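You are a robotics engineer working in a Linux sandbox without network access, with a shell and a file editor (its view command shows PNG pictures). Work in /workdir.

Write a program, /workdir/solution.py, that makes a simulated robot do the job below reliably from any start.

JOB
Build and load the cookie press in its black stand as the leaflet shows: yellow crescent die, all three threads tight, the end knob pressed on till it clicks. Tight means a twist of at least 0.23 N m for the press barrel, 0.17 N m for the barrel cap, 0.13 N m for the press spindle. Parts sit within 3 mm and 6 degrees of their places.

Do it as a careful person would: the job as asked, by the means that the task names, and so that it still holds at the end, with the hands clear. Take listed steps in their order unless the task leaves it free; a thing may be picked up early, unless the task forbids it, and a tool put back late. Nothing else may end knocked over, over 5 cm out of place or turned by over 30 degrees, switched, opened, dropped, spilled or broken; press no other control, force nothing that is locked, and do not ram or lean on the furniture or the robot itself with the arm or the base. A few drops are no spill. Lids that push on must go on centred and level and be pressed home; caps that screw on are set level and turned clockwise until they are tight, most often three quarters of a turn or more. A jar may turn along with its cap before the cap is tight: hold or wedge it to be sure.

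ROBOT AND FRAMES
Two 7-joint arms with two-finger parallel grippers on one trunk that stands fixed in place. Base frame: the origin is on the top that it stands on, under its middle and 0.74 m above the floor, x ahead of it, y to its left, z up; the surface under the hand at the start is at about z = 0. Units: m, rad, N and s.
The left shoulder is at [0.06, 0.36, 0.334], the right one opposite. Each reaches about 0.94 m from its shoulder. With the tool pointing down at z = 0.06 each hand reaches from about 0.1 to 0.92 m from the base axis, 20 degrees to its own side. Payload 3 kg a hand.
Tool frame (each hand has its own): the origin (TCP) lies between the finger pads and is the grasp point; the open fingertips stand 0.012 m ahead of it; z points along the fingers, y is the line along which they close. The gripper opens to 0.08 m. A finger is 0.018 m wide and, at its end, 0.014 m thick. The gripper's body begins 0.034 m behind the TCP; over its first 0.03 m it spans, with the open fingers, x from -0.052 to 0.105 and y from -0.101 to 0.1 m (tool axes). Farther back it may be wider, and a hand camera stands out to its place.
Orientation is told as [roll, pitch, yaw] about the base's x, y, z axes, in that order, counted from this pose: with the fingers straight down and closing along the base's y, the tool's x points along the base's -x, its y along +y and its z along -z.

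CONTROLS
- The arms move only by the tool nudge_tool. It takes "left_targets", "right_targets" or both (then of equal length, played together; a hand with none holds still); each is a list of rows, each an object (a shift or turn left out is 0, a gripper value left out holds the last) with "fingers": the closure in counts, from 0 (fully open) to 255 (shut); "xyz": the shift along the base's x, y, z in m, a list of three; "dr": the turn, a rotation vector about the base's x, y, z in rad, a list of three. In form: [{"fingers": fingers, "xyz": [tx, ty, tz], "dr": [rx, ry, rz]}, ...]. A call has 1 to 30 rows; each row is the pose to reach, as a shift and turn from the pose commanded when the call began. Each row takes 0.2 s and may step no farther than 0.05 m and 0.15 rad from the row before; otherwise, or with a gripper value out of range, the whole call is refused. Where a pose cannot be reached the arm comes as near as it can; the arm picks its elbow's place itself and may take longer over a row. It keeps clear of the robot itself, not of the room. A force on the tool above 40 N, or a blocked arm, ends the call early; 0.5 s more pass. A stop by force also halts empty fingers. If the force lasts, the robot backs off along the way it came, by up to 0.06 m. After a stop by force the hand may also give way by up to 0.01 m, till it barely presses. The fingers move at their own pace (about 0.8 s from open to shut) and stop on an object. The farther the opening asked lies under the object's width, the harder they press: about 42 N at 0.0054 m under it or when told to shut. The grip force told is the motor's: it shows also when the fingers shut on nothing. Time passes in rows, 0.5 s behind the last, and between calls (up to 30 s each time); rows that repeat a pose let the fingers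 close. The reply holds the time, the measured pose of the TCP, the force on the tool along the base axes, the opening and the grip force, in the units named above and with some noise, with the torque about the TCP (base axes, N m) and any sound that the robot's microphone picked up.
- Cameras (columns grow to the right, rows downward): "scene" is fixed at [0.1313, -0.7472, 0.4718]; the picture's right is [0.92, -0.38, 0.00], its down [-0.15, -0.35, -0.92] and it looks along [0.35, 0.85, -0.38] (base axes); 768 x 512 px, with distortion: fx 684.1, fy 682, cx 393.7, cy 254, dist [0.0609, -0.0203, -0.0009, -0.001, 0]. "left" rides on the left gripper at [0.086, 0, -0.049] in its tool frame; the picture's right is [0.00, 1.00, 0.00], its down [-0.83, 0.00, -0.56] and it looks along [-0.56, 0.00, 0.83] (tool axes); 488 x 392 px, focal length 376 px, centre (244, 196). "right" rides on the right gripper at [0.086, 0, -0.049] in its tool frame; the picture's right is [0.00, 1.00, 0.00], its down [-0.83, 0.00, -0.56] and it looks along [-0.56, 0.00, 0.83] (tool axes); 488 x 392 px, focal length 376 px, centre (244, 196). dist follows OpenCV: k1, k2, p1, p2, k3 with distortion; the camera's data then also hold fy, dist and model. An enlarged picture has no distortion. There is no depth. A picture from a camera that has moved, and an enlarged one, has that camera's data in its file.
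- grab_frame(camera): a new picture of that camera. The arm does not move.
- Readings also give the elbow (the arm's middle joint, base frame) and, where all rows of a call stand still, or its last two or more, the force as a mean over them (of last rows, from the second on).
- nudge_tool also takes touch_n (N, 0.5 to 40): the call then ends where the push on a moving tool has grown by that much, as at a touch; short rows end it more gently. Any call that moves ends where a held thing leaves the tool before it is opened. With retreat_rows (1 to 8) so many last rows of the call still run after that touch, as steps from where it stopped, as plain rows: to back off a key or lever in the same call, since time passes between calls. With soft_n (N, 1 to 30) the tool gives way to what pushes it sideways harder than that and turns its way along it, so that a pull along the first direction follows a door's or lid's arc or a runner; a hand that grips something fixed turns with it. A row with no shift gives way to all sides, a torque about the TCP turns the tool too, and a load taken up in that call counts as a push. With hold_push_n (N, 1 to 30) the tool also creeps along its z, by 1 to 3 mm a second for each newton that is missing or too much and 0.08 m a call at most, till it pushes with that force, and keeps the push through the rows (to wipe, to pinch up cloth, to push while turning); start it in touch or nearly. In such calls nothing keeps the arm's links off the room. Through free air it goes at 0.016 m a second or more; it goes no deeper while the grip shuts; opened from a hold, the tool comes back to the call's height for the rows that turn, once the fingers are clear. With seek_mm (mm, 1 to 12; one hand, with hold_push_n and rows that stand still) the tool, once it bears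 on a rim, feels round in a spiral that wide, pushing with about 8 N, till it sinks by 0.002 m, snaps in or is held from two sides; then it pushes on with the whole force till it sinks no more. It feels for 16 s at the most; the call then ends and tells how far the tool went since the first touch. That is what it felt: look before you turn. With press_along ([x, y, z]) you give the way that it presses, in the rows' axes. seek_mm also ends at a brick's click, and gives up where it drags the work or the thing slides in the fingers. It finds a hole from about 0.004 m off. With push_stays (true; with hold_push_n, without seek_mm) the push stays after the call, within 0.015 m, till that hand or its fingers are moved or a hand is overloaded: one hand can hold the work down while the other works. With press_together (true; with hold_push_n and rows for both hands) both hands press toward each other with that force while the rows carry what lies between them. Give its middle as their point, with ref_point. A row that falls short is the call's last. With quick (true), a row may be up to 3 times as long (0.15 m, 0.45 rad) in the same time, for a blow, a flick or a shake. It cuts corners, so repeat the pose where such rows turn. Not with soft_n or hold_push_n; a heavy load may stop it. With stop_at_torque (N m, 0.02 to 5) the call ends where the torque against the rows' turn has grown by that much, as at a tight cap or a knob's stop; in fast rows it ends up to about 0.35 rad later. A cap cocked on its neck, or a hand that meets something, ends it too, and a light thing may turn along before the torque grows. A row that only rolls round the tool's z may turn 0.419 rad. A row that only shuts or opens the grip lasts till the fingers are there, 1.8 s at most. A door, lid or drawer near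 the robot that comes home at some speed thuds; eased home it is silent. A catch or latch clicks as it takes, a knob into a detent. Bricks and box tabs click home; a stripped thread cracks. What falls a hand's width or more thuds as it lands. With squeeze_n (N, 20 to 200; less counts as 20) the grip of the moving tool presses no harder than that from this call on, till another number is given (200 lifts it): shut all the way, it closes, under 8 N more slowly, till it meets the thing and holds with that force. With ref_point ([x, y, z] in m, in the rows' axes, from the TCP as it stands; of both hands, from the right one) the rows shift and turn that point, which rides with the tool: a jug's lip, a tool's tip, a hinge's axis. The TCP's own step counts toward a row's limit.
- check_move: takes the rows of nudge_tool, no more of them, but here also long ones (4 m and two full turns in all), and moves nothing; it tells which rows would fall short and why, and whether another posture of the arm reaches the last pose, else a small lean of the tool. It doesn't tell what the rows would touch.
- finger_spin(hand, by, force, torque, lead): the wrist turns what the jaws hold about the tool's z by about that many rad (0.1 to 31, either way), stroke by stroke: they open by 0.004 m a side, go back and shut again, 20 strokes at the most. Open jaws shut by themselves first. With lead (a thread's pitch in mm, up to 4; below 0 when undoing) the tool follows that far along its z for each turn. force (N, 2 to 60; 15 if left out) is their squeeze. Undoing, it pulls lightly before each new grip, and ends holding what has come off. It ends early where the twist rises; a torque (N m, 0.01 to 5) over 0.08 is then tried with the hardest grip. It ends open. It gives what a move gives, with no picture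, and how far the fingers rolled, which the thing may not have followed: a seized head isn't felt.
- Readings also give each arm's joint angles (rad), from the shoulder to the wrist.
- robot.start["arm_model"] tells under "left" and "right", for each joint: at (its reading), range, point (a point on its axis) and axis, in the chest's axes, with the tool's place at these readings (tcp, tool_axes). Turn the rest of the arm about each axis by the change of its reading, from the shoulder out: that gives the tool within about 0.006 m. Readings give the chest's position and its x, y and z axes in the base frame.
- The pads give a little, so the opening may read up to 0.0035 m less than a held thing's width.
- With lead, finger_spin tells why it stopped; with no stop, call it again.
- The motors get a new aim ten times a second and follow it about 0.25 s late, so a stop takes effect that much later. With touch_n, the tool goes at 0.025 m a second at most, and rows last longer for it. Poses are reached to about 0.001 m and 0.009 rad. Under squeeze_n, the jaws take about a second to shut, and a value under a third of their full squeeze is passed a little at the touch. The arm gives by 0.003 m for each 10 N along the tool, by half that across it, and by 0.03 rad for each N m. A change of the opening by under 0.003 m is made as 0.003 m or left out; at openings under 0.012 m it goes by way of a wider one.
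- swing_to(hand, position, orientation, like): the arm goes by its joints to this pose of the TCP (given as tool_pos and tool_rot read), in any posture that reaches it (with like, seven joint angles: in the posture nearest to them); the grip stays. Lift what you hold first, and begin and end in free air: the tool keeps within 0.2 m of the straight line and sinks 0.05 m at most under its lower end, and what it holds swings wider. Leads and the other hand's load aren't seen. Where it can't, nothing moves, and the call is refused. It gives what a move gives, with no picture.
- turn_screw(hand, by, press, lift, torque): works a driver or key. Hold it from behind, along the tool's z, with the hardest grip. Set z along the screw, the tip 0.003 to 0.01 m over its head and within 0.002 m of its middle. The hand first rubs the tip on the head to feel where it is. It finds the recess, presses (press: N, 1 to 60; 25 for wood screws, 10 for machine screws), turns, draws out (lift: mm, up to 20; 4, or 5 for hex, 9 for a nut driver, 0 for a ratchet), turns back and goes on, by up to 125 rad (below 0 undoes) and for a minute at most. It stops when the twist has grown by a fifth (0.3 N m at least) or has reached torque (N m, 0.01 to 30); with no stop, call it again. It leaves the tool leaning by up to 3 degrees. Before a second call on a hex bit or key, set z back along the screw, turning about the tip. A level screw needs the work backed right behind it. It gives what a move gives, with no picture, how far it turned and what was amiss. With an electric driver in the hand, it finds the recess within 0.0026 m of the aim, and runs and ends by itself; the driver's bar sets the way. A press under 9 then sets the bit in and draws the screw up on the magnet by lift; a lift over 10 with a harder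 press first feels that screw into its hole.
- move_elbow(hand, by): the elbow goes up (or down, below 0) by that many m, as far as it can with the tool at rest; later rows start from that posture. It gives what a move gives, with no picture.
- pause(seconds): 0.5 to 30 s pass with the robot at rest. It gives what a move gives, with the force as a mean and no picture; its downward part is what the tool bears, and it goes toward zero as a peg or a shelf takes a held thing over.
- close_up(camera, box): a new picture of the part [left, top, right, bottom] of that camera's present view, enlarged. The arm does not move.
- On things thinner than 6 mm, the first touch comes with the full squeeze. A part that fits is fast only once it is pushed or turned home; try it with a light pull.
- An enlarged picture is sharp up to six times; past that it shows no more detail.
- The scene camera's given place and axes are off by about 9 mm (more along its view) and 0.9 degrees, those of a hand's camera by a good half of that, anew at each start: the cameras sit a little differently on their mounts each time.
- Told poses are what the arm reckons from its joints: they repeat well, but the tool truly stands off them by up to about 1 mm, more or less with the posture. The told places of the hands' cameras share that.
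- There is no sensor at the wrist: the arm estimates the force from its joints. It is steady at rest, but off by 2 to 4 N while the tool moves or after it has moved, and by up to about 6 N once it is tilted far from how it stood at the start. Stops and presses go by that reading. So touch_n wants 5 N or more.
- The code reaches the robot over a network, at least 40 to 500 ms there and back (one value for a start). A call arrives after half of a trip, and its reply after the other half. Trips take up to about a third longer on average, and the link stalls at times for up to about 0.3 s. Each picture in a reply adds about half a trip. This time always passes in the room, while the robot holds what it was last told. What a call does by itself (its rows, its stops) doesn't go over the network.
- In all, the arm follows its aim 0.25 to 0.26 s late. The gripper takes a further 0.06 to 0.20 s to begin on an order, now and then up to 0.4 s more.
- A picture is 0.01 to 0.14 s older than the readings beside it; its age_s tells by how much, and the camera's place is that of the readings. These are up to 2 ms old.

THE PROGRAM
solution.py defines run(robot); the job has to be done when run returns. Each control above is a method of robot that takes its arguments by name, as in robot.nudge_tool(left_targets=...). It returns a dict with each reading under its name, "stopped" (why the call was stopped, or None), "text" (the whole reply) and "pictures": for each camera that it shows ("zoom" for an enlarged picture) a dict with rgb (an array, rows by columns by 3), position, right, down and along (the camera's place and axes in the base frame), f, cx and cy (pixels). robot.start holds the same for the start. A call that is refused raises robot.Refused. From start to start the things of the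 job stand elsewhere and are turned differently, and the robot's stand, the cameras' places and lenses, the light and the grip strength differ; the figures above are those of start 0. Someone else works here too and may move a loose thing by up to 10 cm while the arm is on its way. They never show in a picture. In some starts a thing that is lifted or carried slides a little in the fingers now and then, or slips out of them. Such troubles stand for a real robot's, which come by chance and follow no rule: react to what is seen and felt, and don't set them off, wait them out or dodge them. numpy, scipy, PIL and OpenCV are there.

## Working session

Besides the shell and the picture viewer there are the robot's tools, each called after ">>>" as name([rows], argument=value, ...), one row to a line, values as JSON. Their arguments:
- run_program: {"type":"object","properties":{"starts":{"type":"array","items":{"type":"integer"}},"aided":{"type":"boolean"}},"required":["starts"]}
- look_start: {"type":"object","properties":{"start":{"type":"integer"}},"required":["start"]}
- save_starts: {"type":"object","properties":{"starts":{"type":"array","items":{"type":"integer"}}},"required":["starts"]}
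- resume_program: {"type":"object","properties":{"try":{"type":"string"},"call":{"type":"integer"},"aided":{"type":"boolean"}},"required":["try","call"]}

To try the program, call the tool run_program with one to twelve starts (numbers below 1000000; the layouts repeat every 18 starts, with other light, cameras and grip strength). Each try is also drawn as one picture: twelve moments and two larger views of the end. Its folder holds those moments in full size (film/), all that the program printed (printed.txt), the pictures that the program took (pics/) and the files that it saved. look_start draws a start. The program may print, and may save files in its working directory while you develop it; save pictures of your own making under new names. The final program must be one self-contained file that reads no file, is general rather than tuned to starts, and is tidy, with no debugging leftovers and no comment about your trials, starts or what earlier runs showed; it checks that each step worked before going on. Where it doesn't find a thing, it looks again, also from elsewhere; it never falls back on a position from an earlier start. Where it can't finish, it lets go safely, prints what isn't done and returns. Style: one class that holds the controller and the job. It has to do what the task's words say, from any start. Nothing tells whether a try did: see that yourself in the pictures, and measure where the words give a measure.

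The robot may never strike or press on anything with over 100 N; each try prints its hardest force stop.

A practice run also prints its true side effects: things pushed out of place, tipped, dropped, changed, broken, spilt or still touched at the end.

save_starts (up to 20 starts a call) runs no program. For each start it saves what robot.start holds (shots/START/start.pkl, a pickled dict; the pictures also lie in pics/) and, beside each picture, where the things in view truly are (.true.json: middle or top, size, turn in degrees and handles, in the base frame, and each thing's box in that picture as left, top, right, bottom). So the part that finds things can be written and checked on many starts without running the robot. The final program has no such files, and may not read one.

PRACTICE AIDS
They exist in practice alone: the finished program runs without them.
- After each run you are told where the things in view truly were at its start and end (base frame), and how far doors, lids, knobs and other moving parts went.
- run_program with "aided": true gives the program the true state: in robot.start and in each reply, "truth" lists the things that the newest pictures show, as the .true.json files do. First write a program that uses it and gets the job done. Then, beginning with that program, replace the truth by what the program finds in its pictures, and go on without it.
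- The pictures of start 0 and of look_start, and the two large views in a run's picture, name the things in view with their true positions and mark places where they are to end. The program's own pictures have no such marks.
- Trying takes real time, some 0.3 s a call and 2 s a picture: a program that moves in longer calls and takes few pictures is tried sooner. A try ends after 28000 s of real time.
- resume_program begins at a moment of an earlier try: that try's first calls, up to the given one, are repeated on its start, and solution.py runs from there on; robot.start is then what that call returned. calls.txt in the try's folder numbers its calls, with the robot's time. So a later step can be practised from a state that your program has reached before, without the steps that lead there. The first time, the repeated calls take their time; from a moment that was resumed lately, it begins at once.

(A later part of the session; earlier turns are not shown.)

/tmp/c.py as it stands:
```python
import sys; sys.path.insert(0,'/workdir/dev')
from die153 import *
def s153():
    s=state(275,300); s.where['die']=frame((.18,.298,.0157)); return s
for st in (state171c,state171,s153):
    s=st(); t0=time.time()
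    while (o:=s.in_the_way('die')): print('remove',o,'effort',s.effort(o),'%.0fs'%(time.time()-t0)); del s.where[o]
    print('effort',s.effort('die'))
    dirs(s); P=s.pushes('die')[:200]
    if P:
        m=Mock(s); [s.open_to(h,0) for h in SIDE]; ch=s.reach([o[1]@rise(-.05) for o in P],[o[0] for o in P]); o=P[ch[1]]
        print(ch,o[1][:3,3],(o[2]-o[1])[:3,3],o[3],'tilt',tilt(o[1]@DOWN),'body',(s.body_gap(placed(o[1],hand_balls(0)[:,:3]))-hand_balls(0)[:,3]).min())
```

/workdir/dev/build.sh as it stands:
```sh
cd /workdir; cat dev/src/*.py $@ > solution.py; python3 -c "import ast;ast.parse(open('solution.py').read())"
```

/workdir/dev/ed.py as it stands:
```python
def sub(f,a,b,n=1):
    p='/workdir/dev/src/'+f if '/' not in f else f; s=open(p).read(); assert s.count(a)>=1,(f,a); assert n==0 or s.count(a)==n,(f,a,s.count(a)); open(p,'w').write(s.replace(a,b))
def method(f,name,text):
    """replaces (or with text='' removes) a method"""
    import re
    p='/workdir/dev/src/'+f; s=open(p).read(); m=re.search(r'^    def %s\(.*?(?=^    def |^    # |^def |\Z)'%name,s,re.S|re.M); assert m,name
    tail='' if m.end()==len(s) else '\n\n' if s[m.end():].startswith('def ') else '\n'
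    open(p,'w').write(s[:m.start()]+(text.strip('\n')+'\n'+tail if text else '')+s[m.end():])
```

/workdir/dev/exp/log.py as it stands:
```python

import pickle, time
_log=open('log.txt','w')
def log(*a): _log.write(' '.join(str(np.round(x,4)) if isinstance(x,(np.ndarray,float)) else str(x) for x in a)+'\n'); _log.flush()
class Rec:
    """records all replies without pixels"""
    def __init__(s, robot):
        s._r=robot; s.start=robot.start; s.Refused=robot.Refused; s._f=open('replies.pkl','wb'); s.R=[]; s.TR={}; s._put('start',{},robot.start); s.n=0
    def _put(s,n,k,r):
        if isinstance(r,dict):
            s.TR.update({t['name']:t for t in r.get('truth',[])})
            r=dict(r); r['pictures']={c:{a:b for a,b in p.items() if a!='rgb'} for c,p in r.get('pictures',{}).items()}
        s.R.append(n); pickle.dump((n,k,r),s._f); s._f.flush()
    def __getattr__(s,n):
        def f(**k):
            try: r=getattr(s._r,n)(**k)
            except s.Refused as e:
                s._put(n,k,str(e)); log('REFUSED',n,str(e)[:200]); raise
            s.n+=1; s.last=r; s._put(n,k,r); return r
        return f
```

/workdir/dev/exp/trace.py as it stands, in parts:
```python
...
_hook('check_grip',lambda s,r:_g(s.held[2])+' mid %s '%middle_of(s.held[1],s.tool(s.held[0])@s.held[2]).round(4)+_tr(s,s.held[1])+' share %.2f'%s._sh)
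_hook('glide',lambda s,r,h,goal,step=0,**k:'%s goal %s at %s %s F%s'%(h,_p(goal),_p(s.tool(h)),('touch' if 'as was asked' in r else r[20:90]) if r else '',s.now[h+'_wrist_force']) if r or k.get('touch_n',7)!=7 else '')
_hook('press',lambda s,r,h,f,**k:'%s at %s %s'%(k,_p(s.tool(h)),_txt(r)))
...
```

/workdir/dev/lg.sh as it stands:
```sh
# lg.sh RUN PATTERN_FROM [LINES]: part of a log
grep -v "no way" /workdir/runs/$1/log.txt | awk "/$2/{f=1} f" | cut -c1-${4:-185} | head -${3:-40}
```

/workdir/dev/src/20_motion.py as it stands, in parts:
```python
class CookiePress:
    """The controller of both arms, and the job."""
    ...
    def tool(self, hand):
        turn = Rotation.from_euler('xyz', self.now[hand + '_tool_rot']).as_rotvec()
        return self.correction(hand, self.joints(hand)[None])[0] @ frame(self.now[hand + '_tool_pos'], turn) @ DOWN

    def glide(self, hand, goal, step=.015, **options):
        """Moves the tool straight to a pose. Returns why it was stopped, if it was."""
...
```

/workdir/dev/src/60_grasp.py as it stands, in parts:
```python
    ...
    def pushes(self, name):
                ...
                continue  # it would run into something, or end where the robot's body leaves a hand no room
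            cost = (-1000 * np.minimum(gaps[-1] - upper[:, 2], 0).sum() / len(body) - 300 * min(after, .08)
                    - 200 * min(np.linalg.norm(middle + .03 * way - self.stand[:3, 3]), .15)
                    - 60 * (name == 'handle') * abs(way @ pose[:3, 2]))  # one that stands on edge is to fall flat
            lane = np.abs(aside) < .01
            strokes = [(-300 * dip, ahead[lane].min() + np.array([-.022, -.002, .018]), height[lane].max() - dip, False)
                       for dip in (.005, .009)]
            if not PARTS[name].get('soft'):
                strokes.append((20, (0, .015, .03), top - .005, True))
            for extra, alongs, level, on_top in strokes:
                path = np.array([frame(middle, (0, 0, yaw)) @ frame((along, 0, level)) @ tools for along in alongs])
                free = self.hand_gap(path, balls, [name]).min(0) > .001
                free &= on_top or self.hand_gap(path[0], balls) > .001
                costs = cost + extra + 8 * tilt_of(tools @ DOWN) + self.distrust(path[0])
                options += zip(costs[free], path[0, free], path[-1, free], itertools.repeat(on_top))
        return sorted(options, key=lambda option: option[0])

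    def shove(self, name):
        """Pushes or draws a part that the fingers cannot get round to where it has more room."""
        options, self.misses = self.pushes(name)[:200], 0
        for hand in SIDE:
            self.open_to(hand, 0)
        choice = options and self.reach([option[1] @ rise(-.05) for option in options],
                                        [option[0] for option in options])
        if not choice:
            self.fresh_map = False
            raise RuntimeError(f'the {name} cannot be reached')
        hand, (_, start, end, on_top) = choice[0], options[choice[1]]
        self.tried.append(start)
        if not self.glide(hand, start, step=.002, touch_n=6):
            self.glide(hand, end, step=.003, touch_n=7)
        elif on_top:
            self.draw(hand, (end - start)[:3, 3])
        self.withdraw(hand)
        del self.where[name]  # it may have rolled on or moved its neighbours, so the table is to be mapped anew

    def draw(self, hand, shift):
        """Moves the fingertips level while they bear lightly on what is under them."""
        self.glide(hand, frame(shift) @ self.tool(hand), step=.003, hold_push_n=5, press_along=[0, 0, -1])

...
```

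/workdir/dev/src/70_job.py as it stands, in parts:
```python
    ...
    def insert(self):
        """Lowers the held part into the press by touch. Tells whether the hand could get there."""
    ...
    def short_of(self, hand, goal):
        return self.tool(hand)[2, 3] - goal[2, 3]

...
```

```bash
cd /workdir && cat > /tmp/e.py <<'E'
import sys; sys.path.insert(0,'/workdir/dev')
from ed import *
sub('60_grasp.py','top - .005, True','top + .003, True')
sub('60_grasp.py','''        if not self.glide(hand, start, step=.002, touch_n=6):
            self.glide(hand, end, step=.003, touch_n=7)
        elif on_top:
            self.draw(hand, (end - start)[:3, 3])
''','''        stopped = self.glide(hand, start, step=.004, touch_n=7)
        if on_top and self.short_of(hand, start) < .005:
            self.draw(hand, (end - start)[:3, 3])
        elif not stopped:
            self.glide(hand, end, step=.003, touch_n=7)
''')
E
python /tmp/e.py; python /tmp/c.py; grep -n "shove\|pushes\|roll" dev/exp/log.py dev/exp/trace.py dev/exp/faults.py dev/exp/drops.py; cat dev/exp/faults.py | head -60
```

```text
remove barrel effort 42.00193274758451 9s
remove dough effort 1.800712300208346 14s
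effort 200
pushes 8 {(0.028, -0.011): -21.7, (0.03, 0.0): -21.6, (0.011, 0.028): -15.1}
('right', np.int64(0)) [0.1992 0.326  0.0325] [ 0.0277 -0.0115  0.    ] True tilt 21.48591731740587 body 0.007683632148089169
remove dough effort 1.6113097475777833 5s
effort 200
pushes 2 {(0.0, -0.03): -14.6}
('right', np.int64(0)) [0.2001 0.3373 0.0337] [ 0.   -0.03  0.  ] True tilt 21.48591731740587 body 0.006331690873999422
remove dough effort 1.5680672578192623 5s
effort 72.28373108986833
pushes 1 {(0.021, 0.021): -18.1}
('right', np.int64(0)) [0.1831 0.2949 0.0339] [0.0212 0.0212 0.    ] True tilt 21.48591731740587 body 0.004161952589285055
dev/exp/trace.py:20:_hook('shove',lambda s,r,n:'done')
dev/exp/trace.py:21:_hook('roll',lambda s,r,n:'done '+_tr(s,n))
dev/exp/faults.py:24:    if s.rolls(name) and _first('roll'): return s.roll(name)

_once=set()
def _first(key):
    if key in _once: return False
    _once.add(key); log('   >>> injected',key); return True
_screw=CookiePress.screw
def _screw2(s,hand,name):
    if name!='spindle' and _first('noscrew '+name): s.held=None; return
    return _screw(s,hand,name)
CookiePress.screw=_screw2
_press=CookiePress.press
def _press2(s,hand,force,**k):
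    if force==28 and _first('nopress'): return {'text':''}
    return _press(s,hand,force,**k)
CookiePress.press=_press2
_cg3=CookiePress.check_grip
def _cg4(s):
    _cg3(s); h,n,g=s.held; T=s.tool(h)
    if np.hypot(*((T@g)[:2,3]-s.stand[:2,3]))<.01 and n in('ring','handle','spindle') and _first('grip '+n):
        s.held=h,n,(np.linalg.inv(T)@rise(.005)@T@g if n=='spindle' else g@spin(.33))
CookiePress.check_grip=_cg4
_carry=CookiePress.carry
def _carry2(s,name,to_press):
    if s.rolls(name) and _first('roll'): return s.roll(name)
    return _carry(s,name,to_press)
CookiePress.carry=_carry2
_adv=CookiePress.advance
def _adv2(s,name):
    r=_adv(s,name)
    if r and name in('die','piston') and _first('tamp '+name): s.fasten(name); return False
    return r
CookiePress.advance=_adv2
```

```bash
cd /workdir && cat > dev/exp/drags.py <<'E'

_once=set()
_carry=CookiePress.carry
def _carry2(s,name,to_press):
    if not _once: _once.add('plain' if np.linalg.norm(s.where['die'][:2,3]-(.201,.321))<.008 else 'inject')
    if 'inject' in _once and name in('ring','die','piston','cap','handle','knob') and name not in _once:
        _once.add(name); p=s.pushes
        s.pushes=lambda n:[o for o in p(n) if o[3]]
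        try: return s.shove(name)
        finally: del s.pushes
    return _carry(s,name,to_press)
CookiePress.carry=_carry2
_draw=CookiePress.draw
def _draw2(s,hand,shift):
    a={t['name']:t for t in s.now.get('truth',[])}; p=s.tool(hand)[:3,3]; _draw(s,hand,shift); b={t['name']:t for t in s.now.get('truth',[])}
    log('   >>> draw',np.round(shift,3),p.round(4),s.tool(hand)[:3,3].round(4),s.now[hand+'_wrist_force'],s.now['stopped'],[(n,np.round(np.subtract(b[n]['centre'],a[n]['centre']),3).tolist()) for n in a if n in b and 'centre' in a[n] and a[n]['centre']!=b[n]['centre']])
CookiePress.draw=_draw2
E
awk 'length>120{print FILENAME": "FNR}' dev/src/*.py; bash dev/build.sh dev/exp/log.py dev/exp/trace.py dev/exp/cases.py dev/exp/drags.py
```

```text
(no output)
```

>>> run_program(starts=[171,140,154], aided=true)

```text
start 171: the program ran to its end; ended at 1370 s after 508 calls; force stops 0; side effects: none; picture: runs/043_start171/film.png
truly, at the start (base frame, m): nose ring middle [0.318, 0.217, 0.018], turned 77.0 degrees; crescent die middle [0.201, 0.321, 0.018], turned -93.0 degrees; dough log middle [0.263, 0.306, 0.034], turned -111.0 degrees; press piston middle [0.22, -0.261, 0.028], turned -126.0 degrees; cross handle middle [0.222, -0.084, 0.015], turned -37.0 degrees; press barrel middle [0.275, 0.38, 0.033], turned 98.0 degrees; barrel cap middle [0.344, -0.052, 0.023], turned 55.0 degrees; press spindle middle [0.284, -0.252, 0.063], turned -111.0 degrees; end knob middle [0.268, -0.189, 0.017], turned -49.0 degrees; cookie press leaflet middle [0.529, 0.043, 0.133], turned -86.0 degrees; thumb nut middle [0.41, 0.47, 0.008], turned -90.0 degrees; spindle board middle [0.276, -0.159, 0.019], turned -111.0 degrees; upper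 bearing block middle [0.343, 0.505, 0.019], turned -90.0 degrees; dough chute middle [0.42, 0.58, 0.017], turned -90.0 degrees
truly, at the end (base frame, m): nose ring middle [0.28, 0.08, 0.016], turned -150.0 degrees; crescent die middle [0.279, 0.08, 0.011], turned -31.0 degrees; dough log middle [0.278, 0.081, 0.039], turned -133.0 degrees; cross handle middle [0.28, 0.079, 0.198], turned -6.0 degrees; press barrel middle [0.28, 0.08, 0.06], turned 18.0 degrees; barrel cap middle [0.28, 0.08, 0.111], turned 47.0 degrees; press spindle middle [0.28, 0.08, 0.16], turned -126.0 degrees; end knob middle [0.28, 0.08, 0.214], turned 4.0 degrees; dough roller leaflet middle [0.584, 0.77, 0.133], turned -90.0 degrees; bridge bar middle [0.417, 0.77, 0.006], turned -90.0 degrees; dough chute middle [0.42, 0.96, 0.017], turned -90.0 degrees
The press is built and loaded.

start 140: the program ran to its end; ended at 1995 s after 821 calls; force stops 0; side effects: none; picture: runs/043_start140/film.png
truly, at the start (base frame, m): nose ring middle [0.322, 0.207, 0.018], turned -86.0 degrees; crescent die middle [0.214, 0.326, 0.018], turned -89.0 degrees; dough log middle [0.315, 0.341, 0.034], turned -166.0 degrees; press piston middle [0.366, -0.105, 0.025], turned 170.0 degrees; cross handle middle [0.251, -0.134, 0.015], turned 87.0 degrees; press barrel middle [0.344, 0.47, 0.025], turned 63.0 degrees; barrel cap middle [0.367, 0.038, 0.02], turned -77.0 degrees; press spindle middle [0.31, -0.16, 0.063], turned -90.0 degrees; end knob middle [0.283, -0.211, 0.012], turned 169.0 degrees; cookie press leaflet middle [0.562, 0.148, 0.133], turned -91.0 degrees; thumb nut middle [0.41, 0.52, 0.008], turned -90.0 degrees; upper bearing block middle [0.343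, 0.555, 0.019], turned -90.0 degrees; dough chute middle [0.42, 0.63, 0.017], turned -90.0 degrees; spindle board middle [0.27, -0.075, 0.019], turned -90.0 degrees; upper bearing block middle [0.343, 0.625, 0.019], turned -90.0 degrees; die board middle [0.259, 0.327, 0.008], turned -89.0 degrees
truly, at the end (base frame, m): nose ring middle [0.28, 0.13, 0.016], turned -90.0 degrees; dough log middle [0.282, 0.129, 0.039], turned -103.0 degrees; press piston middle [0.279, 0.13, 0.085], turned -145.0 degrees; cross handle middle [0.28, 0.129, 0.198], turned 142.0 degrees; press barrel middle [0.28, 0.13, 0.06], turned 151.0 degrees; barrel cap middle [0.28, 0.13, 0.112], turned -78.0 degrees; press spindle middle [0.28, 0.13, 0.16], turned -159.0 degrees; end knob middle [0.28, 0.13, 0.214], turned 66.0 degrees; dough roller leaflet middle [0.584, 0.82, 0.133], turned -90.0 degrees
Trying again: the knob did not go in
The press is built and loaded.

start 154: the program ran to its end; ended at 2122 s after 824 calls; force stops 0; side effects: none; picture: runs/043_start154/film.png
truly, at the start (base frame, m): nose ring middle [0.293, 0.18, 0.018], turned -179.0 degrees; crescent die middle [0.179, 0.214, 0.018], turned -85.0 degrees; dough log middle [0.238, 0.277, 0.034], turned 112.0 degrees; press piston middle [0.245, -0.217, 0.028], turned 119.0 degrees; cross handle middle [0.305, -0.293, 0.012], turned 92.0 degrees; press barrel middle [0.303, 0.402, 0.025], turned 65.0 degrees; barrel cap middle [0.271, -0.075, 0.023], turned 110.0 degrees; press spindle middle [0.252, -0.268, 0.063], turned -87.0 degrees; end knob middle [0.073, -0.161, 0.01], turned 88.0 degrees; cookie press leaflet middle [0.454, 0.02, 0.133], turned -95.0 degrees; thumb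 nut middle [0.36, 0.42, 0.008], turned -90.0 degrees; die board middle [0.224, 0.218, 0.008], turned -85.0 degrees; star die middle [0.172, 0.298, 0.018], turned -85.0 degrees; flower die middle [0.187, 0.129, 0.018], turned -85.0 degrees
truly, at the end (base frame, m): nose ring middle [0.23, 0.03, 0.016], turned -90.0 degrees; dough log middle [0.231, 0.028, 0.039], turned 122.0 degrees; cross handle middle [0.23, 0.03, 0.198], turned 165.0 degrees; press barrel middle [0.23, 0.03, 0.06], turned -103.0 degrees; barrel cap middle [0.23, 0.03, 0.112], turned 115.0 degrees; press spindle middle [0.23, 0.03, 0.16], turned -141.0 degrees; end knob middle [0.23, 0.03, 0.214], turned -37.0 degrees; dough roller leaflet middle [0.534, 0.72, 0.133], turned -90.0 degrees; bridge bar middle [0.367, 0.72, 0.006], turned -90.0 degrees
The press is built and loaded.
```

```bash
cd /workdir && cp dev/old/solution_038.py solution.py; for r in 171 140 154; do echo == $r; grep -h ">>> draw\|shove\|roll \|!!!" runs/043_start$r/log.txt | cut -c1-260; done; bash dev/lg.sh 043_start171 "study ring" 400 130 | grep "study\|pick\|put_down" | head -14; grep -B12 "knob did not go in" runs/043_start140/log.txt | cut -c1-190
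```

```text
== 171
   !!! The press is built and loaded. 
== 140
   >>> draw [0.021 0.021 0.   ] [0.3224 0.2068 0.043 ] [0.3435 0.2279 0.0262] [0.4, -1.4, 0.3] None [('nose ring', [0.014, 0.014, 0.0])]
  76  164 shove done 
   >>> draw [ 0.021 -0.021  0.   ] [0.2164 0.3239 0.0347] [0.2376 0.3034 0.0299] [-1.3, 0.9, 3.7] None [('crescent die', [0.019, -0.018, -0.002]), ('die board', [0.001, 0.0, 0.0]), ('flower die', [0.001, 0.0, 0.0])]
 150  311 shove done 
   >>> draw [0.03 0.   0.  ] [ 0.3652 -0.1055  0.06  ] [ 0.3963 -0.1048  0.0551] [0.9, 0.6, 1.6] None [('press piston', [0.016, 0.0, 0.001])]
 393  882 shove done 
   >>> draw [ 0.028 -0.011  0.   ] [0.3676 0.039  0.0511] [0.3959 0.0267 0.0451] [0.8, -1.2, 2.1] None [('barrel cap', [0.021, -0.01, -0.005])]
 469 1043 shove done 
   >>> draw [ 0.   -0.03  0.  ] [ 0.2509 -0.1339  0.0383] [ 0.2513 -0.1637  0.0344] [2.5, 4.5, 3.8] None [('cross handle', [0.001, -0.025, 0.0])]
 588 1473 shove done 
   >>> draw [ 0.   -0.03  0.  ] [ 0.282  -0.21    0.0361] [ 0.2821 -0.24    0.0328] [2.9, 1.4, 5.6] None [('end knob', [0.0, -0.015, -0.001])]
 670 1656 shove done 
   !!! Trying again: the knob did not go in 
   !!! The press is built and loaded. 
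== 154
   >>> draw [0.021 0.021 0.   ] [0.2922 0.1802 0.0424] [0.3139 0.2023 0.0234] [0.9, 0.0, 2.8] None [('nose ring', [0.013, 0.014, 0.0]), ('dough log', [0.002, 0.006, -0.001])]
  82  185 shove done 
   >>> draw [0.03 0.   0.  ] [0.1795 0.2149 0.036 ] [0.2101 0.2143 0.0294] [0.2, -0.9, 2.3] None [('crescent die', [0.026, 0.001, -0.003])]
 166  358 shove done 
   >>> draw [0.021 0.021 0.   ] [ 0.2448 -0.2162  0.0624] [ 0.2664 -0.1961  0.0601] [-0.6, -0.5, 5.4] None [('press piston', [0.015, 0.013, 0.0]), ('cross handle', [0.001, 0.0, 0.0]), ('spindle board', [0.0, 0.001, 0.0])]
 373  890 shove done 
   >>> draw [ 0.021 -0.021  0.   ] [ 0.2713 -0.0755  0.0526] [ 0.2927 -0.0965  0.0507] [-0.3, 1.7, 5.3] None [('barrel cap', [0.018, -0.02, 0.0]), ('spindle board', [0.0, -0.001, 0.0])]
 444 1038 shove done 
   >>> draw [0.03 0.   0.  ] [ 0.3055 -0.2937  0.0354] [ 0.3356 -0.2947  0.0263] [-1.5, -0.2, 5.2] None [('cross handle', [0.022, -0.002, -0.005])]
 566 1511 shove done (3s)
   >>> draw [ 0.028 -0.011  0.   ] [ 0.073  -0.1583  0.0338] [ 0.1012 -0.1711  0.0341] [0.9, 2.1, 2.3] None [('end knob', [0.012, -0.005, 0.0])]
 660 1726 shove done (3s)
   !!! The press is built and loaded. 
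  76  161 study ring mid [0.317  0.2167 0.0178] t0.0 y-42.6 true [0.318, 0.217, 0.018] t0 y77.0 share 0.72 (9s)
  89  188 pick open 0.0554 force 27.6 grip [-0.2 0.0 20.5 | -0.1 -0.0 29.8] 
 104  211 study ring mid [0.2795 0.0808 0.0162] t1.1 y149.8 true [0.28, 0.08, 0.016] t0 y-150.0 share 0.68 (8s)
 110  232 study die mid [0.2007 0.3214 0.0179] t0.0 y68.9 true [0.201, 0.321, 0.018] t0 y-93.0 share 0.86 
 116  249 study barrel unknown true [0.307, 0.386, 0.033] t93 y12.0 share 0.21 (9s)
 155  334 study barrel mid [0.3067 0.3858 0.0338] t92.1 y-168.5 true [0.307, 0.386, 0.033] t93 y12.0 share 0.44 (11s)
 166  362 pick open 0.0524 force 26.9 grip [-20.8 0.0 14.6 | 53.9 -0.0 95.2] 
 173  377 put_down done 
 185  400 study die mid [0.201  0.3213 0.0178] t0.0 y-120.4 true [0.201, 0.321, 0.018] t0 y-93.0 share 0.84 
 196  419 pick open 0.0429 force 25.9 grip [0.7 0.0 8.9 | -19.5 0.0 -89.9] 
 210  441 study die mid [0.2791 0.0798 0.0105] t1.4 y-59.9 true [0.279, 0.08, 0.011] t0 y-31.0 share 0.87 
 220  465 study barrel mid [0.1704 0.0204 0.0471] t0.0 y46.1 true [0.171, 0.02, 0.048] t0 y59.0 share 0.42 (19s)
 238  518 pick open 0.0447 force 26.1 grip [-0.3 0.0 80.4 | -0.1 -0.0 120.0] 
 254  630 study barrel mid [0.2805 0.08   0.0608] t1.0 y-22.4 true [0.281, 0.08, 0.06] t0 y26.0 share 0.50 (10s)
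 743 1820 glide left goal [0.2906 0.1322 0.2271 t80.1 y14.0] at [0.2898 0.1323 0.2256 t79.8 y16.9]  F[2.3, 0.1, 3.0] 
 744 1821 glide left goal [0.2906 0.1322 0.2271 t80.1 y14.0] at [0.2898 0.1323 0.2263 t80.1 y12.9]  F[1.5, -0.6, 1.0] 
 745 1822 glide left goal [0.2906 0.1322 0.2271 t80.1 y14.0] at [0.2911 0.1324 0.2273 t80.1 y13.5]  F[1.1, -0.8, 0.7] 
 746 1823 glide left goal [0.2906 0.1322 0.2132 t80.1 y14.0] at [0.2912 0.1319 0.2255 t80.2 y13.4] touch F[1.5, -0.6, 2.9] 
 747 1824 glide left goal [0.2937 0.1329 0.2271 t80.1 y14.0] at [0.2930 0.1329 0.2264 t80.1 y13.5]  F[1.2, -0.6, 0.4] 
 748 1825 glide left goal [0.2937 0.1329 0.2271 t80.1 y14.0] at [0.2939 0.1333 0.2277 t79.7 y13.7]  F[0.9, -0.3, -0.1] 
 749 1826 glide left goal [0.2937 0.1329 0.2132 t80.1 y14.0] at [0.2941 0.1331 0.2247 t80.1 y14.7] touch F[1.2, 0.2, 0.2] 
 750 1827 glide left goal [0.2890 0.1318 0.2271 t80.1 y14.0] at [0.2886 0.1323 0.2273 t80.1 y15.2]  F[1.7, -0.6, -0.3] 
 751 1828 glide left goal [0.2890 0.1318 0.2132 t80.1 y14.0] at [0.2886 0.1320 0.2251 t80.1 y15.3] touch F[1.9, -0.9, 0.9] 
 752 1829 glide left goal [0.2952 0.1333 0.2271 t80.1 y14.0] at [0.2951 0.1336 0.2268 t79.9 y12.1]  F[0.9, 0.2, -1.0] 
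 753 1830 glide left goal [0.2952 0.1333 0.2132 t80.1 y14.0] at [0.2957 0.1330 0.2238 t79.9 y12.1] touch F[0.9, -0.3, 0.8] 
 753 1830 feel_in [0.2957 0.1330 0.2238 t79.9 y12.1] 
   !!! Trying again: the knob did not go in 
```

```bash
cd /workdir && bash dev/build.sh && cp solution.py dev/old/solution_044.py && rm -rf dev/old/src_044 && cp -r dev/src dev/old/src_044 && diff dev/old/solution_038.py solution.py | grep '^>' | cut -c1-125 | head -70; python -m pyflakes solution.py 2>&1 | head
```

```text
>         self.body = [(TRUNK, np.eye(4))] + [(ARM_BASE, frame((*arm['point'][0, :2], 0))) for arm in self.arm.values()]
>         self.fixtures = list(self.body)
>         self.fresh_map = False  # whether that was done while at the part in work
>     def body_gap(self, points):
>         """How far points are from the trunk and the bases of the arms."""
>         return np.min([distance(prisms, pose, points) for prisms, pose in self.body], axis=0)
> 
>         self.surveys, self.fresh_map = self.surveys + 1, True
>             room = (self.body_gap(placed(tools, balls[:, :3])) - balls[:, 3]).min(1)
>             costs += 20000 * np.maximum(.005 - room, 0)  # the robot stops a hand that comes nearer to its body
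>         """The cost of the best grasp of a part. Without one, it still counts whether the part can be pushed."""
>         choice = next(self.choices(name), None)
>         return choice[0] if choice else 200 if self.pushes(name) else 250
>         """Ways to move a part along with the shut fingers.
> 
>         Each is a cost, the tool's poses before and after, and whether the fingers are on top of it instead of behind.
>         """
>         plumb = middle_of(name, pose) + np.outer(np.arange(0, .06, .001), (0, 0, 1))
>         top = plumb[distance(PARTS[name]['solid'], pose, plumb) < .001, 2].max()
>         for yaw in np.arange(16) * np.pi / 8:
>             before, after = self.body_gap(middle + np.outer((0, .03), way))
>             if gaps.min(initial=0) < gaps[0].min(initial=0) - .001 or after < min(before - .002, .06):
>                 continue  # it would run into something, or end where the robot's body leaves a hand no room
>             cost = (-1000 * np.minimum(gaps[-1] - upper[:, 2], 0).sum() / len(body) - 300 * min(after, .08)
>             lane = np.abs(aside) < .01
>             strokes = [(-300 * dip, ahead[lane].min() + np.array([-.022, -.002, .018]), height[lane].max() - dip, False)
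>                        for dip in (.005, .009)]
>             if not PARTS[name].get('soft'):
>                 strokes.append((20, (0, .015, .03), top + .003, True))
>             for extra, alongs, level, on_top in strokes:
>                 path = np.array([frame(middle, (0, 0, yaw)) @ frame((along, 0, level)) @ tools for along in alongs])
>                 free = self.hand_gap(path, balls, [name]).min(0) > .001
>                 free &= on_top or self.hand_gap(path[0], balls) > .001
>                 costs = cost + extra + 8 * tilt_of(tools @ DOWN) + self.distrust(path[0])
>                 options += zip(costs[free], path[0, free], path[-1, free], itertools.repeat(on_top))
>         return sorted(options, key=lambda option: option[0])
>         """Pushes or draws a part that the fingers cannot get round to where it has more room."""
>         choice = options and self.reach([option[1] @ rise(-.05) for option in options],
>                                         [option[0] for option in options])
>             self.fresh_map = False
>         hand, (_, start, end, on_top) = choice[0], options[choice[1]]
>         stopped = self.glide(hand, start, step=.004, touch_n=7)
>         if on_top and self.short_of(hand, start) < .005:
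>             self.draw(hand, (end - start)[:3, 3])
>         elif not stopped:
>     def draw(self, hand, shift):
>         """Moves the fingertips level while they bear lightly on what is under them."""
>         self.glide(hand, frame(shift) @ self.tool(hand), step=.003, hold_push_n=5, press_along=[0, 0, -1])
> 
>         self.draw(hand, .04 * way[:3, 1])
>         elif self.fresh_map:
>         else:  # what hems it in may have been moved since the table was mapped
>             del self.where[name]
>                 self.fastened, self.fresh_map, self.tried, self.refused, self.misses = False, False, [], [], 0
python3.13: No module named pyflakes
```

>>> run_program(starts=[180,181,182,183,184,185,186,187,188,189,190,191])

```text
start 180: the program ran to its end; ended at 1329 s after 493 calls; force stops 0; side effects: none; picture: runs/044_start180/film.png
truly, at the start (base frame, m): nose ring middle [0.386, 0.198, 0.017], turned -91.0 degrees; crescent die middle [0.236, 0.268, 0.018], turned -80.0 degrees; dough log middle [0.337, 0.276, 0.034], turned -172.0 degrees; press piston middle [0.286, 0.015, 0.024], turned -31.0 degrees; cross handle middle [0.224, -0.14, 0.012], turned -108.0 degrees; press barrel middle [0.327, 0.362, 0.033], turned -59.0 degrees; barrel cap middle [0.362, -0.007, 0.023], turned 114.0 degrees; press spindle middle [0.36, -0.21, 0.063], turned -90.0 degrees; end knob middle [0.415, -0.22, 0.012], turned -83.0 degrees; cookie press leaflet middle [0.574, 0.05, 0.133], turned -81.0 degrees; thumb nut middle [0.46, 0.47, 0.008], turned -90.0 degrees; upper bearing block middle [0.393, 0.505, 0.019], turned -90.0 degrees; dough chute middle [0.47, 0.58, 0.017], turned -90.0 degrees; upper bearing block middle [0.393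, 0.575, 0.019], turned -90.0 degrees; middle bearing block middle [0.325, 0.505, 0.021], turned -90.0 degrees; spindle board middle [0.32, -0.125, 0.019], turned -90.0 degrees
truly, at the end (base frame, m): nose ring middle [0.33, 0.08, 0.016], turned -29.0 degrees; crescent die middle [0.33, 0.079, 0.011], turned 36.0 degrees; dough log middle [0.33, 0.08, 0.039], turned 151.0 degrees; press piston middle [0.33, 0.079, 0.085], turned -156.0 degrees; cross handle middle [0.33, 0.08, 0.198], turned 0.0 degrees; press barrel middle [0.33, 0.08, 0.06], turned -162.0 degrees; barrel cap middle [0.33, 0.08, 0.112], turned 108.0 degrees; press spindle middle [0.33, 0.08, 0.16], turned 178.0 degrees; end knob middle [0.33, 0.08, 0.214], turned -90.0 degrees; bridge bar middle [0.467, 0.77, 0.006], turned -90.0 degrees; handwheel roller middle [0.266, 1.02, 0.036], turned -90.0 degrees
The press is built and loaded.

start 181: the program ran to its end; ended at 1655 s after 600 calls; force stops 0; side effects: none; picture: runs/044_start181/film.png
truly, at the start (base frame, m): nose ring middle [0.37, 0.082, 0.018], turned -31.0 degrees; crescent die middle [0.245, 0.173, 0.018], turned -92.0 degrees; dough log middle [0.343, 0.176, 0.034], turned -114.0 degrees; press piston middle [0.222, -0.125, 0.025], turned 129.0 degrees; cross handle middle [0.266, -0.263, 0.015], turned -151.0 degrees; press barrel middle [0.38, 0.365, 0.025], turned -135.0 degrees; barrel cap middle [0.38, -0.113, 0.023], turned -38.0 degrees; press spindle middle [0.36, -0.31, 0.063], turned -90.0 degrees; end knob middle [0.453, -0.227, 0.009], turned -61.0 degrees; cookie press leaflet middle [0.582, -0.031, 0.133], turned -96.0 degrees; thumb nut middle [0.46, 0.37, 0.008], turned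 -90.0 degrees; spindle board middle [0.32, -0.225, 0.019], turned -90.0 degrees; upper bearing block middle [0.393, 0.405, 0.019], turned -90.0 degrees; die board middle [0.29, 0.172, 0.008], turned -92.0 degrees; dough chute middle [0.47, 0.48, 0.017], turned -90.0 degrees; middle bearing block middle [0.325, 0.406, 0.021], turned -88.0 degrees
truly, at the end (base frame, m): nose ring middle [0.33, -0.02, 0.016], turned -30.0 degrees; dough log middle [0.328, -0.019, 0.039], turned -123.0 degrees; press piston middle [0.33, -0.02, 0.085], turned 165.0 degrees; cross handle middle [0.33, -0.02, 0.198], turned -120.0 degrees; press barrel middle [0.33, -0.02, 0.06], turned 129.0 degrees; barrel cap middle [0.33, -0.02, 0.112], turned -50.0 degrees; press spindle middle [0.33, -0.02, 0.16], turned 180.0 degrees; end knob middle [0.33, -0.02, 0.215], turned 143.0 degrees
Trying again: the piston is no longer where it was
The press is built and loaded.

start 182: the program ran to its end; ended at 1253 s after 457 calls; force stops 0; side effects: none; picture: runs/044_start182/film.png
truly, at the start (base frame, m): nose ring middle [0.381, 0.237, 0.018], turned 143.0 degrees; crescent die middle [0.243, 0.293, 0.018], turned -74.0 degrees; dough log middle [0.3, 0.331, 0.034], turned 92.0 degrees; press piston middle [0.308, -0.245, 0.028], turned -141.0 degrees; cross handle middle [0.237, -0.067, 0.013], turned 37.0 degrees; press barrel middle [0.337, 0.416, 0.031], turned -52.0 degrees; barrel cap middle [0.417, -0.071, 0.023], turned 107.0 degrees; press spindle middle [0.377, -0.219, 0.063], turned -88.0 degrees; end knob middle [0.313, -0.136, 0.017], turned -68.0 degrees; cookie press leaflet middle [0.599, 0.027, 0.133], turned -87.0 degrees; spindle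 board middle [0.335, -0.135, 0.019], turned -88.0 degrees; thumb nut middle [0.46, 0.47, 0.008], turned -90.0 degrees; upper bearing block middle [0.393, 0.505, 0.019], turned -90.0 degrees; die board middle [0.287, 0.306, 0.008], turned -74.0 degrees; middle bearing block middle [0.325, 0.505, 0.021], turned -90.0 degrees; upper bearing block middle [0.393, 0.575, 0.019], turned -90.0 degrees
truly, at the end (base frame, m): nose ring middle [0.33, 0.08, 0.016], turned -89.0 degrees; crescent die middle [0.33, 0.079, 0.011], turned -78.0 degrees; dough log middle [0.329, 0.079, 0.039], turned 68.0 degrees; cross handle middle [0.33, 0.08, 0.198], turned 151.0 degrees; press barrel middle [0.33, 0.08, 0.06], turned -81.0 degrees; barrel cap middle [0.33, 0.08, 0.112], turned 125.0 degrees; press spindle middle [0.33, 0.08, 0.16], turned -149.0 degrees; end knob middle [0.33, 0.08, 0.214], turned -68.0 degrees
The press is built and loaded.

start 183: the program ran to its end; ended at 1350 s after 509 calls; force stops 0; side effects: none; picture: runs/044_start183/film.png
truly, at the start (base frame, m): nose ring middle [0.344, 0.008, 0.01], turned 130.0 degrees; crescent die middle [0.185, 0.13, 0.018], turned -94.0 degrees; dough log middle [0.31, 0.143, 0.034], turned 176.0 degrees; press piston middle [0.255, -0.417, 0.024], turned -9.0 degrees; cross handle middle [0.281, -0.156, 0.015], turned 149.0 degrees; press barrel middle [0.275, 0.209, 0.056], turned -94.0 degrees; barrel cap middle [0.171, -0.182, 0.02], turned -85.0 degrees; press spindle middle [0.31, -0.36, 0.063], turned -90.0 degrees; end knob middle [0.365, -0.184, 0.012], turned -173.0 degrees; cookie press leaflet middle [0.523, 0.025, 0.133], turned -84.0 degrees; spindle board middle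 [0.27, -0.275, 0.019], turned -90.0 degrees; die board middle [0.23, 0.127, 0.008], turned -94.0 degrees; thumb nut middle [0.41, 0.32, 0.008], turned -90.0 degrees; flower die middle [0.179, 0.045, 0.018], turned -94.0 degrees; star die middle [0.19, 0.215, 0.018], turned -94.0 degrees; upper bearing block middle [0.343, 0.355, 0.019], turned -90.0 degrees
truly, at the end (base frame, m): nose ring middle [0.28, -0.07, 0.016], turned 150.0 degrees; crescent die middle [0.28, -0.071, 0.011], turned -90.0 degrees; dough log middle [0.279, -0.072, 0.039], turned 179.0 degrees; press piston middle [0.28, -0.071, 0.085], turned 25.0 degrees; cross handle middle [0.28, -0.07, 0.198], turned 115.0 degrees; press barrel middle [0.28, -0.07, 0.06], turned -98.0 degrees; barrel cap middle [0.28, -0.07, 0.111], turned -47.0 degrees; press spindle middle [0.28, -0.07, 0.16], turned -126.0 degrees; end knob middle [0.28, -0.07, 0.214], turned -177.0 degrees; plain roller middle [0.306, 0.879, 0.036], turned -90.0 degrees; handwheel roller middle [0.216, 0.87, 0.036], turned -90.0 degrees; dough chute middle [0.42, 0.81, 0.017], turned -90.0 degrees; roller rest middle [0.26, 0.885, 0.02], turned -90.0 degrees; thumb nut middle [0.41, 0.93, 0.008], turned -90.0 degrees
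The press is built and loaded.

start 184: the program ran to its end; ended at 1528 s after 496 calls; force stops 0; side effects: none; picture: runs/044_start184/film.png
truly, at the start (base frame, m): nose ring middle [0.351, 0.094, 0.016], turned 77.0 degrees; crescent die middle [0.218, 0.185, 0.018], turned -94.0 degrees; dough log middle [0.331, 0.185, 0.034], turned 25.0 degrees; press piston middle [0.248, -0.338, 0.028], turned -58.0 degrees; cross handle middle [0.324, -0.219, 0.015], turned 132.0 degrees; press barrel middle [0.31, 0.295, 0.03], turned 25.0 degrees; barrel cap middle [0.368, -0.111, 0.02], turned 138.0 degrees; press spindle middle [0.31, -0.31, 0.063], turned -90.0 degrees; end knob middle [0.174, -0.141, 0.009], turned 10.0 degrees; cookie press leaflet middle [0.544, -0.086, 0.133], turned -93.0 degrees; spindle board middle [0.27, -0.225, 0.019], turned -90.0 degrees; upper bearing block middle [0.343, 0.405, 0.019], turned -90.0 degrees
truly, at the end (base frame, m): nose ring middle [0.28, -0.02, 0.016], turned 151.0 degrees; crescent die middle [0.28, -0.021, 0.011], turned -85.0 degrees; dough log middle [0.28, -0.021, 0.039], turned -17.0 degrees; cross handle middle [0.281, -0.02, 0.198], turned 142.0 degrees; press barrel middle [0.28, -0.02, 0.06], turned 71.0 degrees; barrel cap middle [0.28, -0.02, 0.112], turned 97.0 degrees; press spindle middle [0.28, -0.02, 0.16], turned -159.0 degrees; end knob middle [0.28, -0.02, 0.214], turned 70.0 degrees; dough roller leaflet middle [0.584, 0.67, 0.133], turned -90.0 degrees
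Trying again: the barrel is no longer where it was
The press is built and loaded.

start 185: the program ran to its end; ended at 1454 s after 540 calls; force stops 0; side effects: none; picture: runs/044_start185/film.png
truly, at the start (base frame, m): nose ring middle [0.407, 0.252, 0.018], turned 94.0 degrees; crescent die middle [0.273, 0.298, 0.018], turned -88.0 degrees; dough log middle [0.335, 0.321, 0.034], turned -92.0 degrees; press piston middle [0.404, -0.034, 0.028], turned 12.0 degrees; cross handle middle [0.245, -0.171, 0.015], turned 146.0 degrees; press barrel middle [0.532, 0.319, 0.025], turned 155.0 degrees; barrel cap middle [0.274, -0.266, 0.02], turned -123.0 degrees; press spindle middle [0.36, -0.21, 0.063], turned -90.0 degrees; end knob middle [0.369, 0.014, 0.009], turned 150.0 degrees; cookie press leaflet middle [0.601, 0.072, 0.133], turned -82.0 degrees; die board middle [0.318, 0.3, 0.008], turned -88.0 degrees; thumb nut middle [0.46, 0.47, 0.008], turned -90.0 degrees; flower die middle [0.276, 0.213, 0.018], turned -88.0 degrees; upper bearing block middle [0.393, 0.505, 0.019], turned -90.0 degrees; star die middle [0.269, 0.383, 0.018], turned -88.0 degrees; spindle board middle [0.32, -0.125, 0.019], turned -90.0 degrees
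truly, at the end (base frame, m): nose ring middle [0.33, 0.08, 0.016], turned 149.0 degrees; crescent die middle [0.331, 0.08, 0.011], turned -83.0 degrees; dough log middle [0.33, 0.081, 0.039], turned -135.0 degrees; press piston middle [0.331, 0.081, 0.085], turned 21.0 degrees; cross handle middle [0.33, 0.08, 0.198], turned -177.0 degrees; press barrel middle [0.33, 0.08, 0.06], turned 53.0 degrees; press spindle middle [0.33, 0.08, 0.16], turned 178.0 degrees; end knob middle [0.33, 0.08, 0.214], turned 143.0 degrees
Trying again: the barrel is no longer where it was
The press is built and loaded.

start 186: the program ran to its end; ended at 1371 s after 504 calls; force stops 0; side effects: none; picture: runs/044_start186/film.png
truly, at the start (base frame, m): nose ring middle [0.365, 0.049, 0.017], turned 146.0 degrees; crescent die middle [0.275, 0.185, 0.018], turned -90.0 degrees; dough log middle [0.352, 0.178, 0.034], turned -143.0 degrees; press piston middle [0.274, -0.324, 0.028], turned 156.0 degrees; cross handle middle [0.219, -0.135, 0.014], turned 105.0 degrees; press barrel middle [0.457, 0.329, 0.025], turned 48.0 degrees; barrel cap middle [0.405, -0.125, 0.02], turned 179.0 degrees; press spindle middle [0.328, -0.313, 0.063], turned -97.0 degrees; end knob middle [0.292, -0.122, 0.017], turned -121.0 degrees; cookie press leaflet middle [0.583, -0.038, 0.133], turned -95.0 degrees; thumb nut middle [0.46, 0.37, 0.008], turned -90.0 degrees; die board middle [0.32, 0.185, 0.008], turned -90.0 degrees; upper bearing block middle [0.393, 0.405, 0.019], turned -90.0 degrees; star die middle [0.275, 0.27, 0.018], turned -90.0 degrees; flower die middle [0.275, 0.1, 0.018], turned -90.0 degrees; spindle board middle [0.299, -0.224, 0.019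], turned -97.0 degrees
truly, at the end (base frame, m): nose ring middle [0.33, -0.02, 0.016], turned 148.0 degrees; crescent die middle [0.331, -0.019, 0.011], turned -55.0 degrees; dough log middle [0.332, -0.019, 0.039], turned -140.0 degrees; press piston middle [0.329, -0.02, 0.085], turned -178.0 degrees; cross handle middle [0.33, -0.02, 0.198], turned -179.0 degrees; press barrel middle [0.33, -0.02, 0.06], turned 151.0 degrees; barrel cap middle [0.33, -0.02, 0.112], turned 142.0 degrees; press spindle middle [0.33, -0.02, 0.16], turned 180.0 degrees; end knob middle [0.33, -0.02, 0.214], turned -122.0 degrees
Trying again: the ring did not come up with the hand
The press is built and loaded.

start 187: the program ran to its end; ended at 1430 s after 562 calls; force stops 0; side effects: press dough broken; picture: runs/044_start187/film.png
truly, at the start (base frame, m): nose ring middle [0.373, 0.123, 0.018], turned -27.0 degrees; crescent die middle [0.268, 0.217, 0.018], turned -98.0 degrees; dough log middle [0.443, 0.201, 0.017], turned 82.0 degrees; press piston middle [0.303, -0.085, 0.024], turned 95.0 degrees; cross handle middle [0.244, -0.268, 0.015], turned 64.0 degrees; press barrel middle [0.365, 0.289, 0.056], turned -98.0 degrees; barrel cap middle [0.401, -0.15, 0.023], turned 58.0 degrees; press spindle middle [0.36, -0.31, 0.063], turned -90.0 degrees; end knob middle [0.219, -0.167, 0.009], turned -179.0 degrees; cookie press leaflet middle [0.598, 0.065, 0.133], turned -84.0 degrees; spindle board middle [0.32, -0.225, 0.019], turned -90.0 degrees
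truly, at the end (base frame, m): nose ring middle [0.33, -0.02, 0.016], turned 30.0 degrees; crescent die middle [0.331, -0.02, 0.011], turned -84.0 degrees; dough log middle [0.333, -0.02, 0.039], turned 1.0 degrees; press piston middle [0.331, -0.02, 0.085], turned 99.0 degrees; cross handle middle [0.33, -0.02, 0.198], turned 120.0 degrees; press barrel middle [0.33, -0.02, 0.06], turned -93.0 degrees; barrel cap middle [0.33, -0.02, 0.111], turned 53.0 degrees; press spindle middle [0.33, -0.02, 0.16], turned -120.0 degrees; end knob middle [0.33, -0.02, 0.214], turned -107.0 degrees
Trying again: the dough is no longer where it was
The press is built and loaded.

start 188: the program ran to its end; ended at 1378 s after 516 calls; force stops 0; side effects: none; picture: runs/044_start188/film.png
truly, at the start (base frame, m): nose ring middle [0.335, 0.198, 0.016], turned 44.0 degrees; crescent die middle [0.198, 0.284, 0.018], turned -92.0 degrees; dough log middle [0.323, 0.294, 0.034], turned -171.0 degrees; press piston middle [0.251, -0.178, 0.028], turned -19.0 degrees; cross handle middle [0.193, -0.259, 0.015], turned 157.0 degrees; press barrel middle [0.325, 0.373, 0.031], turned -138.0 degrees; barrel cap middle [0.27, -0.074, 0.023], turned -148.0 degrees; press spindle middle [0.282, -0.278, 0.063], turned -91.0 degrees; end knob middle [0.323, -0.296, 0.017], turned 44.0 degrees; cookie press leaflet middle [0.544, 0.091, 0.133], turned -96.0 degrees; spindle board middle [0.244, -0.192, 0.019], turned -91.0 degrees; thumb nut middle [0.41, 0.42, 0.008], turned -90.0 degrees
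truly, at the end (base frame, m): nose ring middle [0.28, 0.03, 0.016], turned 151.0 degrees; crescent die middle [0.28, 0.03, 0.011], turned -36.0 degrees; dough log middle [0.278, 0.031, 0.039], turned 170.0 degrees; press piston middle [0.28, 0.03, 0.085], turned -4.0 degrees; cross handle middle [0.281, 0.03, 0.198], turned 157.0 degrees; press barrel middle [0.28, 0.03, 0.06], turned -108.0 degrees; barrel cap middle [0.28, 0.03, 0.112], turned -129.0 degrees; press spindle middle [0.28, 0.03, 0.16], turned -142.0 degrees; end knob middle [0.28, 0.03, 0.214], turned 82.0 degrees; dough roller leaflet middle [0.584, 0.72, 0.133], turned -90.0 degrees; dough chute middle [0.42, 0.91, 0.017], turned -90.0 degrees; bridge bar middle [0.417, 0.72, 0.006], turned -90.0 degrees
The press is built and loaded.

start 189: the program ran to its end; ended at 1549 s after 555 calls; force stops 0; side effects: none; picture: runs/044_start189/film.png
truly, at the start (base frame, m): nose ring middle [0.318, 0.217, 0.018], turned 77.0 degrees; crescent die middle [0.201, 0.321, 0.018], turned -93.0 degrees; dough log middle [0.263, 0.306, 0.034], turned -111.0 degrees; press piston middle [0.22, -0.261, 0.028], turned -126.0 degrees; cross handle middle [0.222, -0.084, 0.015], turned -37.0 degrees; press barrel middle [0.275, 0.38, 0.033], turned 98.0 degrees; barrel cap middle [0.344, -0.052, 0.023], turned 55.0 degrees; press spindle middle [0.284, -0.252, 0.063], turned -111.0 degrees; end knob middle [0.268, -0.189, 0.017], turned -49.0 degrees; cookie press leaflet middle [0.529, 0.043, 0.133], turned -86.0 degrees; thumb nut middle [0.41, 0.47, 0.008], turned -90.0 degrees; die board middle [0.246, 0.319, 0.008], turned -93.0 degrees; upper bearing block middle [0.343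, 0.505, 0.019], turned -90.0 degrees; flower die middle [0.197, 0.236, 0.018], turned -93.0 degrees; dough chute middle [0.42, 0.58, 0.017], turned -90.0 degrees; middle bearing block middle [0.275, 0.505, 0.021], turned -90.0 degrees
truly, at the end (base frame, m): nose ring middle [0.28, 0.08, 0.016], turned -149.0 degrees; crescent die middle [0.279, 0.08, 0.011], turned -50.0 degrees; dough log middle [0.282, 0.08, 0.039], turned -147.0 degrees; cross handle middle [0.28, 0.08, 0.198], turned 1.0 degrees; press barrel middle [0.28, 0.08, 0.06], turned -65.0 degrees; barrel cap middle [0.28, 0.08, 0.112], turned 56.0 degrees; press spindle middle [0.28, 0.08, 0.16], turned 121.0 degrees; end knob middle [0.28, 0.08, 0.214], turned 11.0 degrees; dough roller leaflet middle [0.584, 0.77, 0.133], turned -90.0 degrees; bridge bar middle [0.417, 0.77, 0.006], turned -90.0 degrees; dough chute middle [0.42, 0.96, 0.017], turned -90.0 degrees
The press is built and loaded.

start 190: the program ran to its end; ended at 1404 s after 468 calls; force stops 0; side effects: none; picture: runs/044_start190/film.png
truly, at the start (base frame, m): nose ring middle [0.293, 0.18, 0.018], turned -179.0 degrees; crescent die middle [0.179, 0.214, 0.018], turned -85.0 degrees; dough log middle [0.238, 0.277, 0.034], turned 112.0 degrees; press piston middle [0.245, -0.217, 0.028], turned 119.0 degrees; cross handle middle [0.305, -0.293, 0.012], turned 92.0 degrees; press barrel middle [0.303, 0.402, 0.025], turned 65.0 degrees; barrel cap middle [0.271, -0.075, 0.023], turned 110.0 degrees; press spindle middle [0.252, -0.268, 0.063], turned -87.0 degrees; end knob middle [0.073, -0.161, 0.01], turned 88.0 degrees; cookie press leaflet middle [0.454, 0.02, 0.133], turned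 -95.0 degrees; die board middle [0.224, 0.218, 0.008], turned -85.0 degrees; thumb nut middle [0.36, 0.42, 0.008], turned -90.0 degrees; flower die middle [0.187, 0.129, 0.018], turned -85.0 degrees; star die middle [0.172, 0.298, 0.018], turned -85.0 degrees; upper bearing block middle [0.294, 0.457, 0.019], turned -94.0 degrees; spindle board middle [0.209, -0.185, 0.019], turned -87.0 degrees
truly, at the end (base frame, m): nose ring middle [0.23, 0.03, 0.016], turned -151.0 degrees; crescent die middle [0.23, 0.03, 0.011], turned -13.0 degrees; dough log middle [0.229, 0.03, 0.039], turned 81.0 degrees; cross handle middle [0.23, 0.03, 0.198], turned 152.0 degrees; press barrel middle [0.23, 0.03, 0.06], turned -134.0 degrees; barrel cap middle [0.23, 0.03, 0.112], turned 93.0 degrees; press spindle middle [0.23, 0.03, 0.16], turned -148.0 degrees; end knob middle [0.23, 0.03, 0.214], turned 176.0 degrees; dough roller leaflet middle [0.534, 0.72, 0.133], turned -90.0 degrees; bridge bar middle [0.367, 0.72, 0.006], turned -90.0 degrees
The press is built and loaded.

start 191: the program ran to its end; ended at 1940 s after 731 calls; force stops 0; side effects: none; picture: runs/044_start191/film.png
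truly, at the start (base frame, m): nose ring middle [0.295, 0.121, 0.015], turned 173.0 degrees; crescent die middle [0.208, 0.255, 0.018], turned -86.0 degrees; dough log middle [0.393, 0.219, 0.017], turned 95.0 degrees; press piston middle [0.238, -0.052, 0.028], turned -177.0 degrees; cross handle middle [0.23, -0.219, 0.015], turned -54.0 degrees; press barrel middle [0.387, 0.387, 0.025], turned 23.0 degrees; barrel cap middle [0.35, -0.111, 0.023], turned 115.0 degrees; press spindle middle [0.31, -0.26, 0.063], turned -90.0 degrees; end knob middle [0.236, -0.335, 0.009], turned -119.0 degrees; cookie press leaflet middle [0.56, 0.023, 0.133], turned -95.0 degrees; thumb nut middle [0.41, 0.42, 0.008], turned -90.0 degrees; die board middle [0.253, 0.258, 0.008], turned -86.0 degrees; flower die middle [0.214, 0.17, 0.018], turned -86.0 degrees; upper bearing block middle [0.343, 0.455, 0.019], turned -90.0 degrees; spindle board middle [0.27, -0.175, 0.019], turned -90.0 degrees; star die middle [0.202, 0.34, 0.018], turned -86.0 degrees
truly, at the end (base frame, m): nose ring middle [0.28, 0.03, 0.016], turned 149.0 degrees; dough log middle [0.28, 0.028, 0.039], turned 16.0 degrees; press piston middle [0.28, 0.031, 0.085], turned -166.0 degrees; cross handle middle [0.28, 0.03, 0.198], turned -14.0 degrees; press barrel middle [0.28, 0.03, 0.06], turned 149.0 degrees; barrel cap middle [0.28, 0.03, 0.111], turned 75.0 degrees; press spindle middle [0.28, 0.03, 0.16], turned -124.0 degrees; end knob middle [0.28, 0.03, 0.214], turned 88.0 degrees; plain roller middle [0.306, 0.979, 0.036], turned -90.0 degrees; dough roller leaflet middle [0.584, 0.72, 0.133], turned -90.0 degrees; dough chute middle [0.42, 0.91, 0.017], turned -90.0 degrees; bridge bar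 middle [0.417, 0.72, 0.006], turned -90.0 degrees
Trying again: the ring did not go in
Trying again: the cap did not come up with the hand
The press is built and loaded.
```

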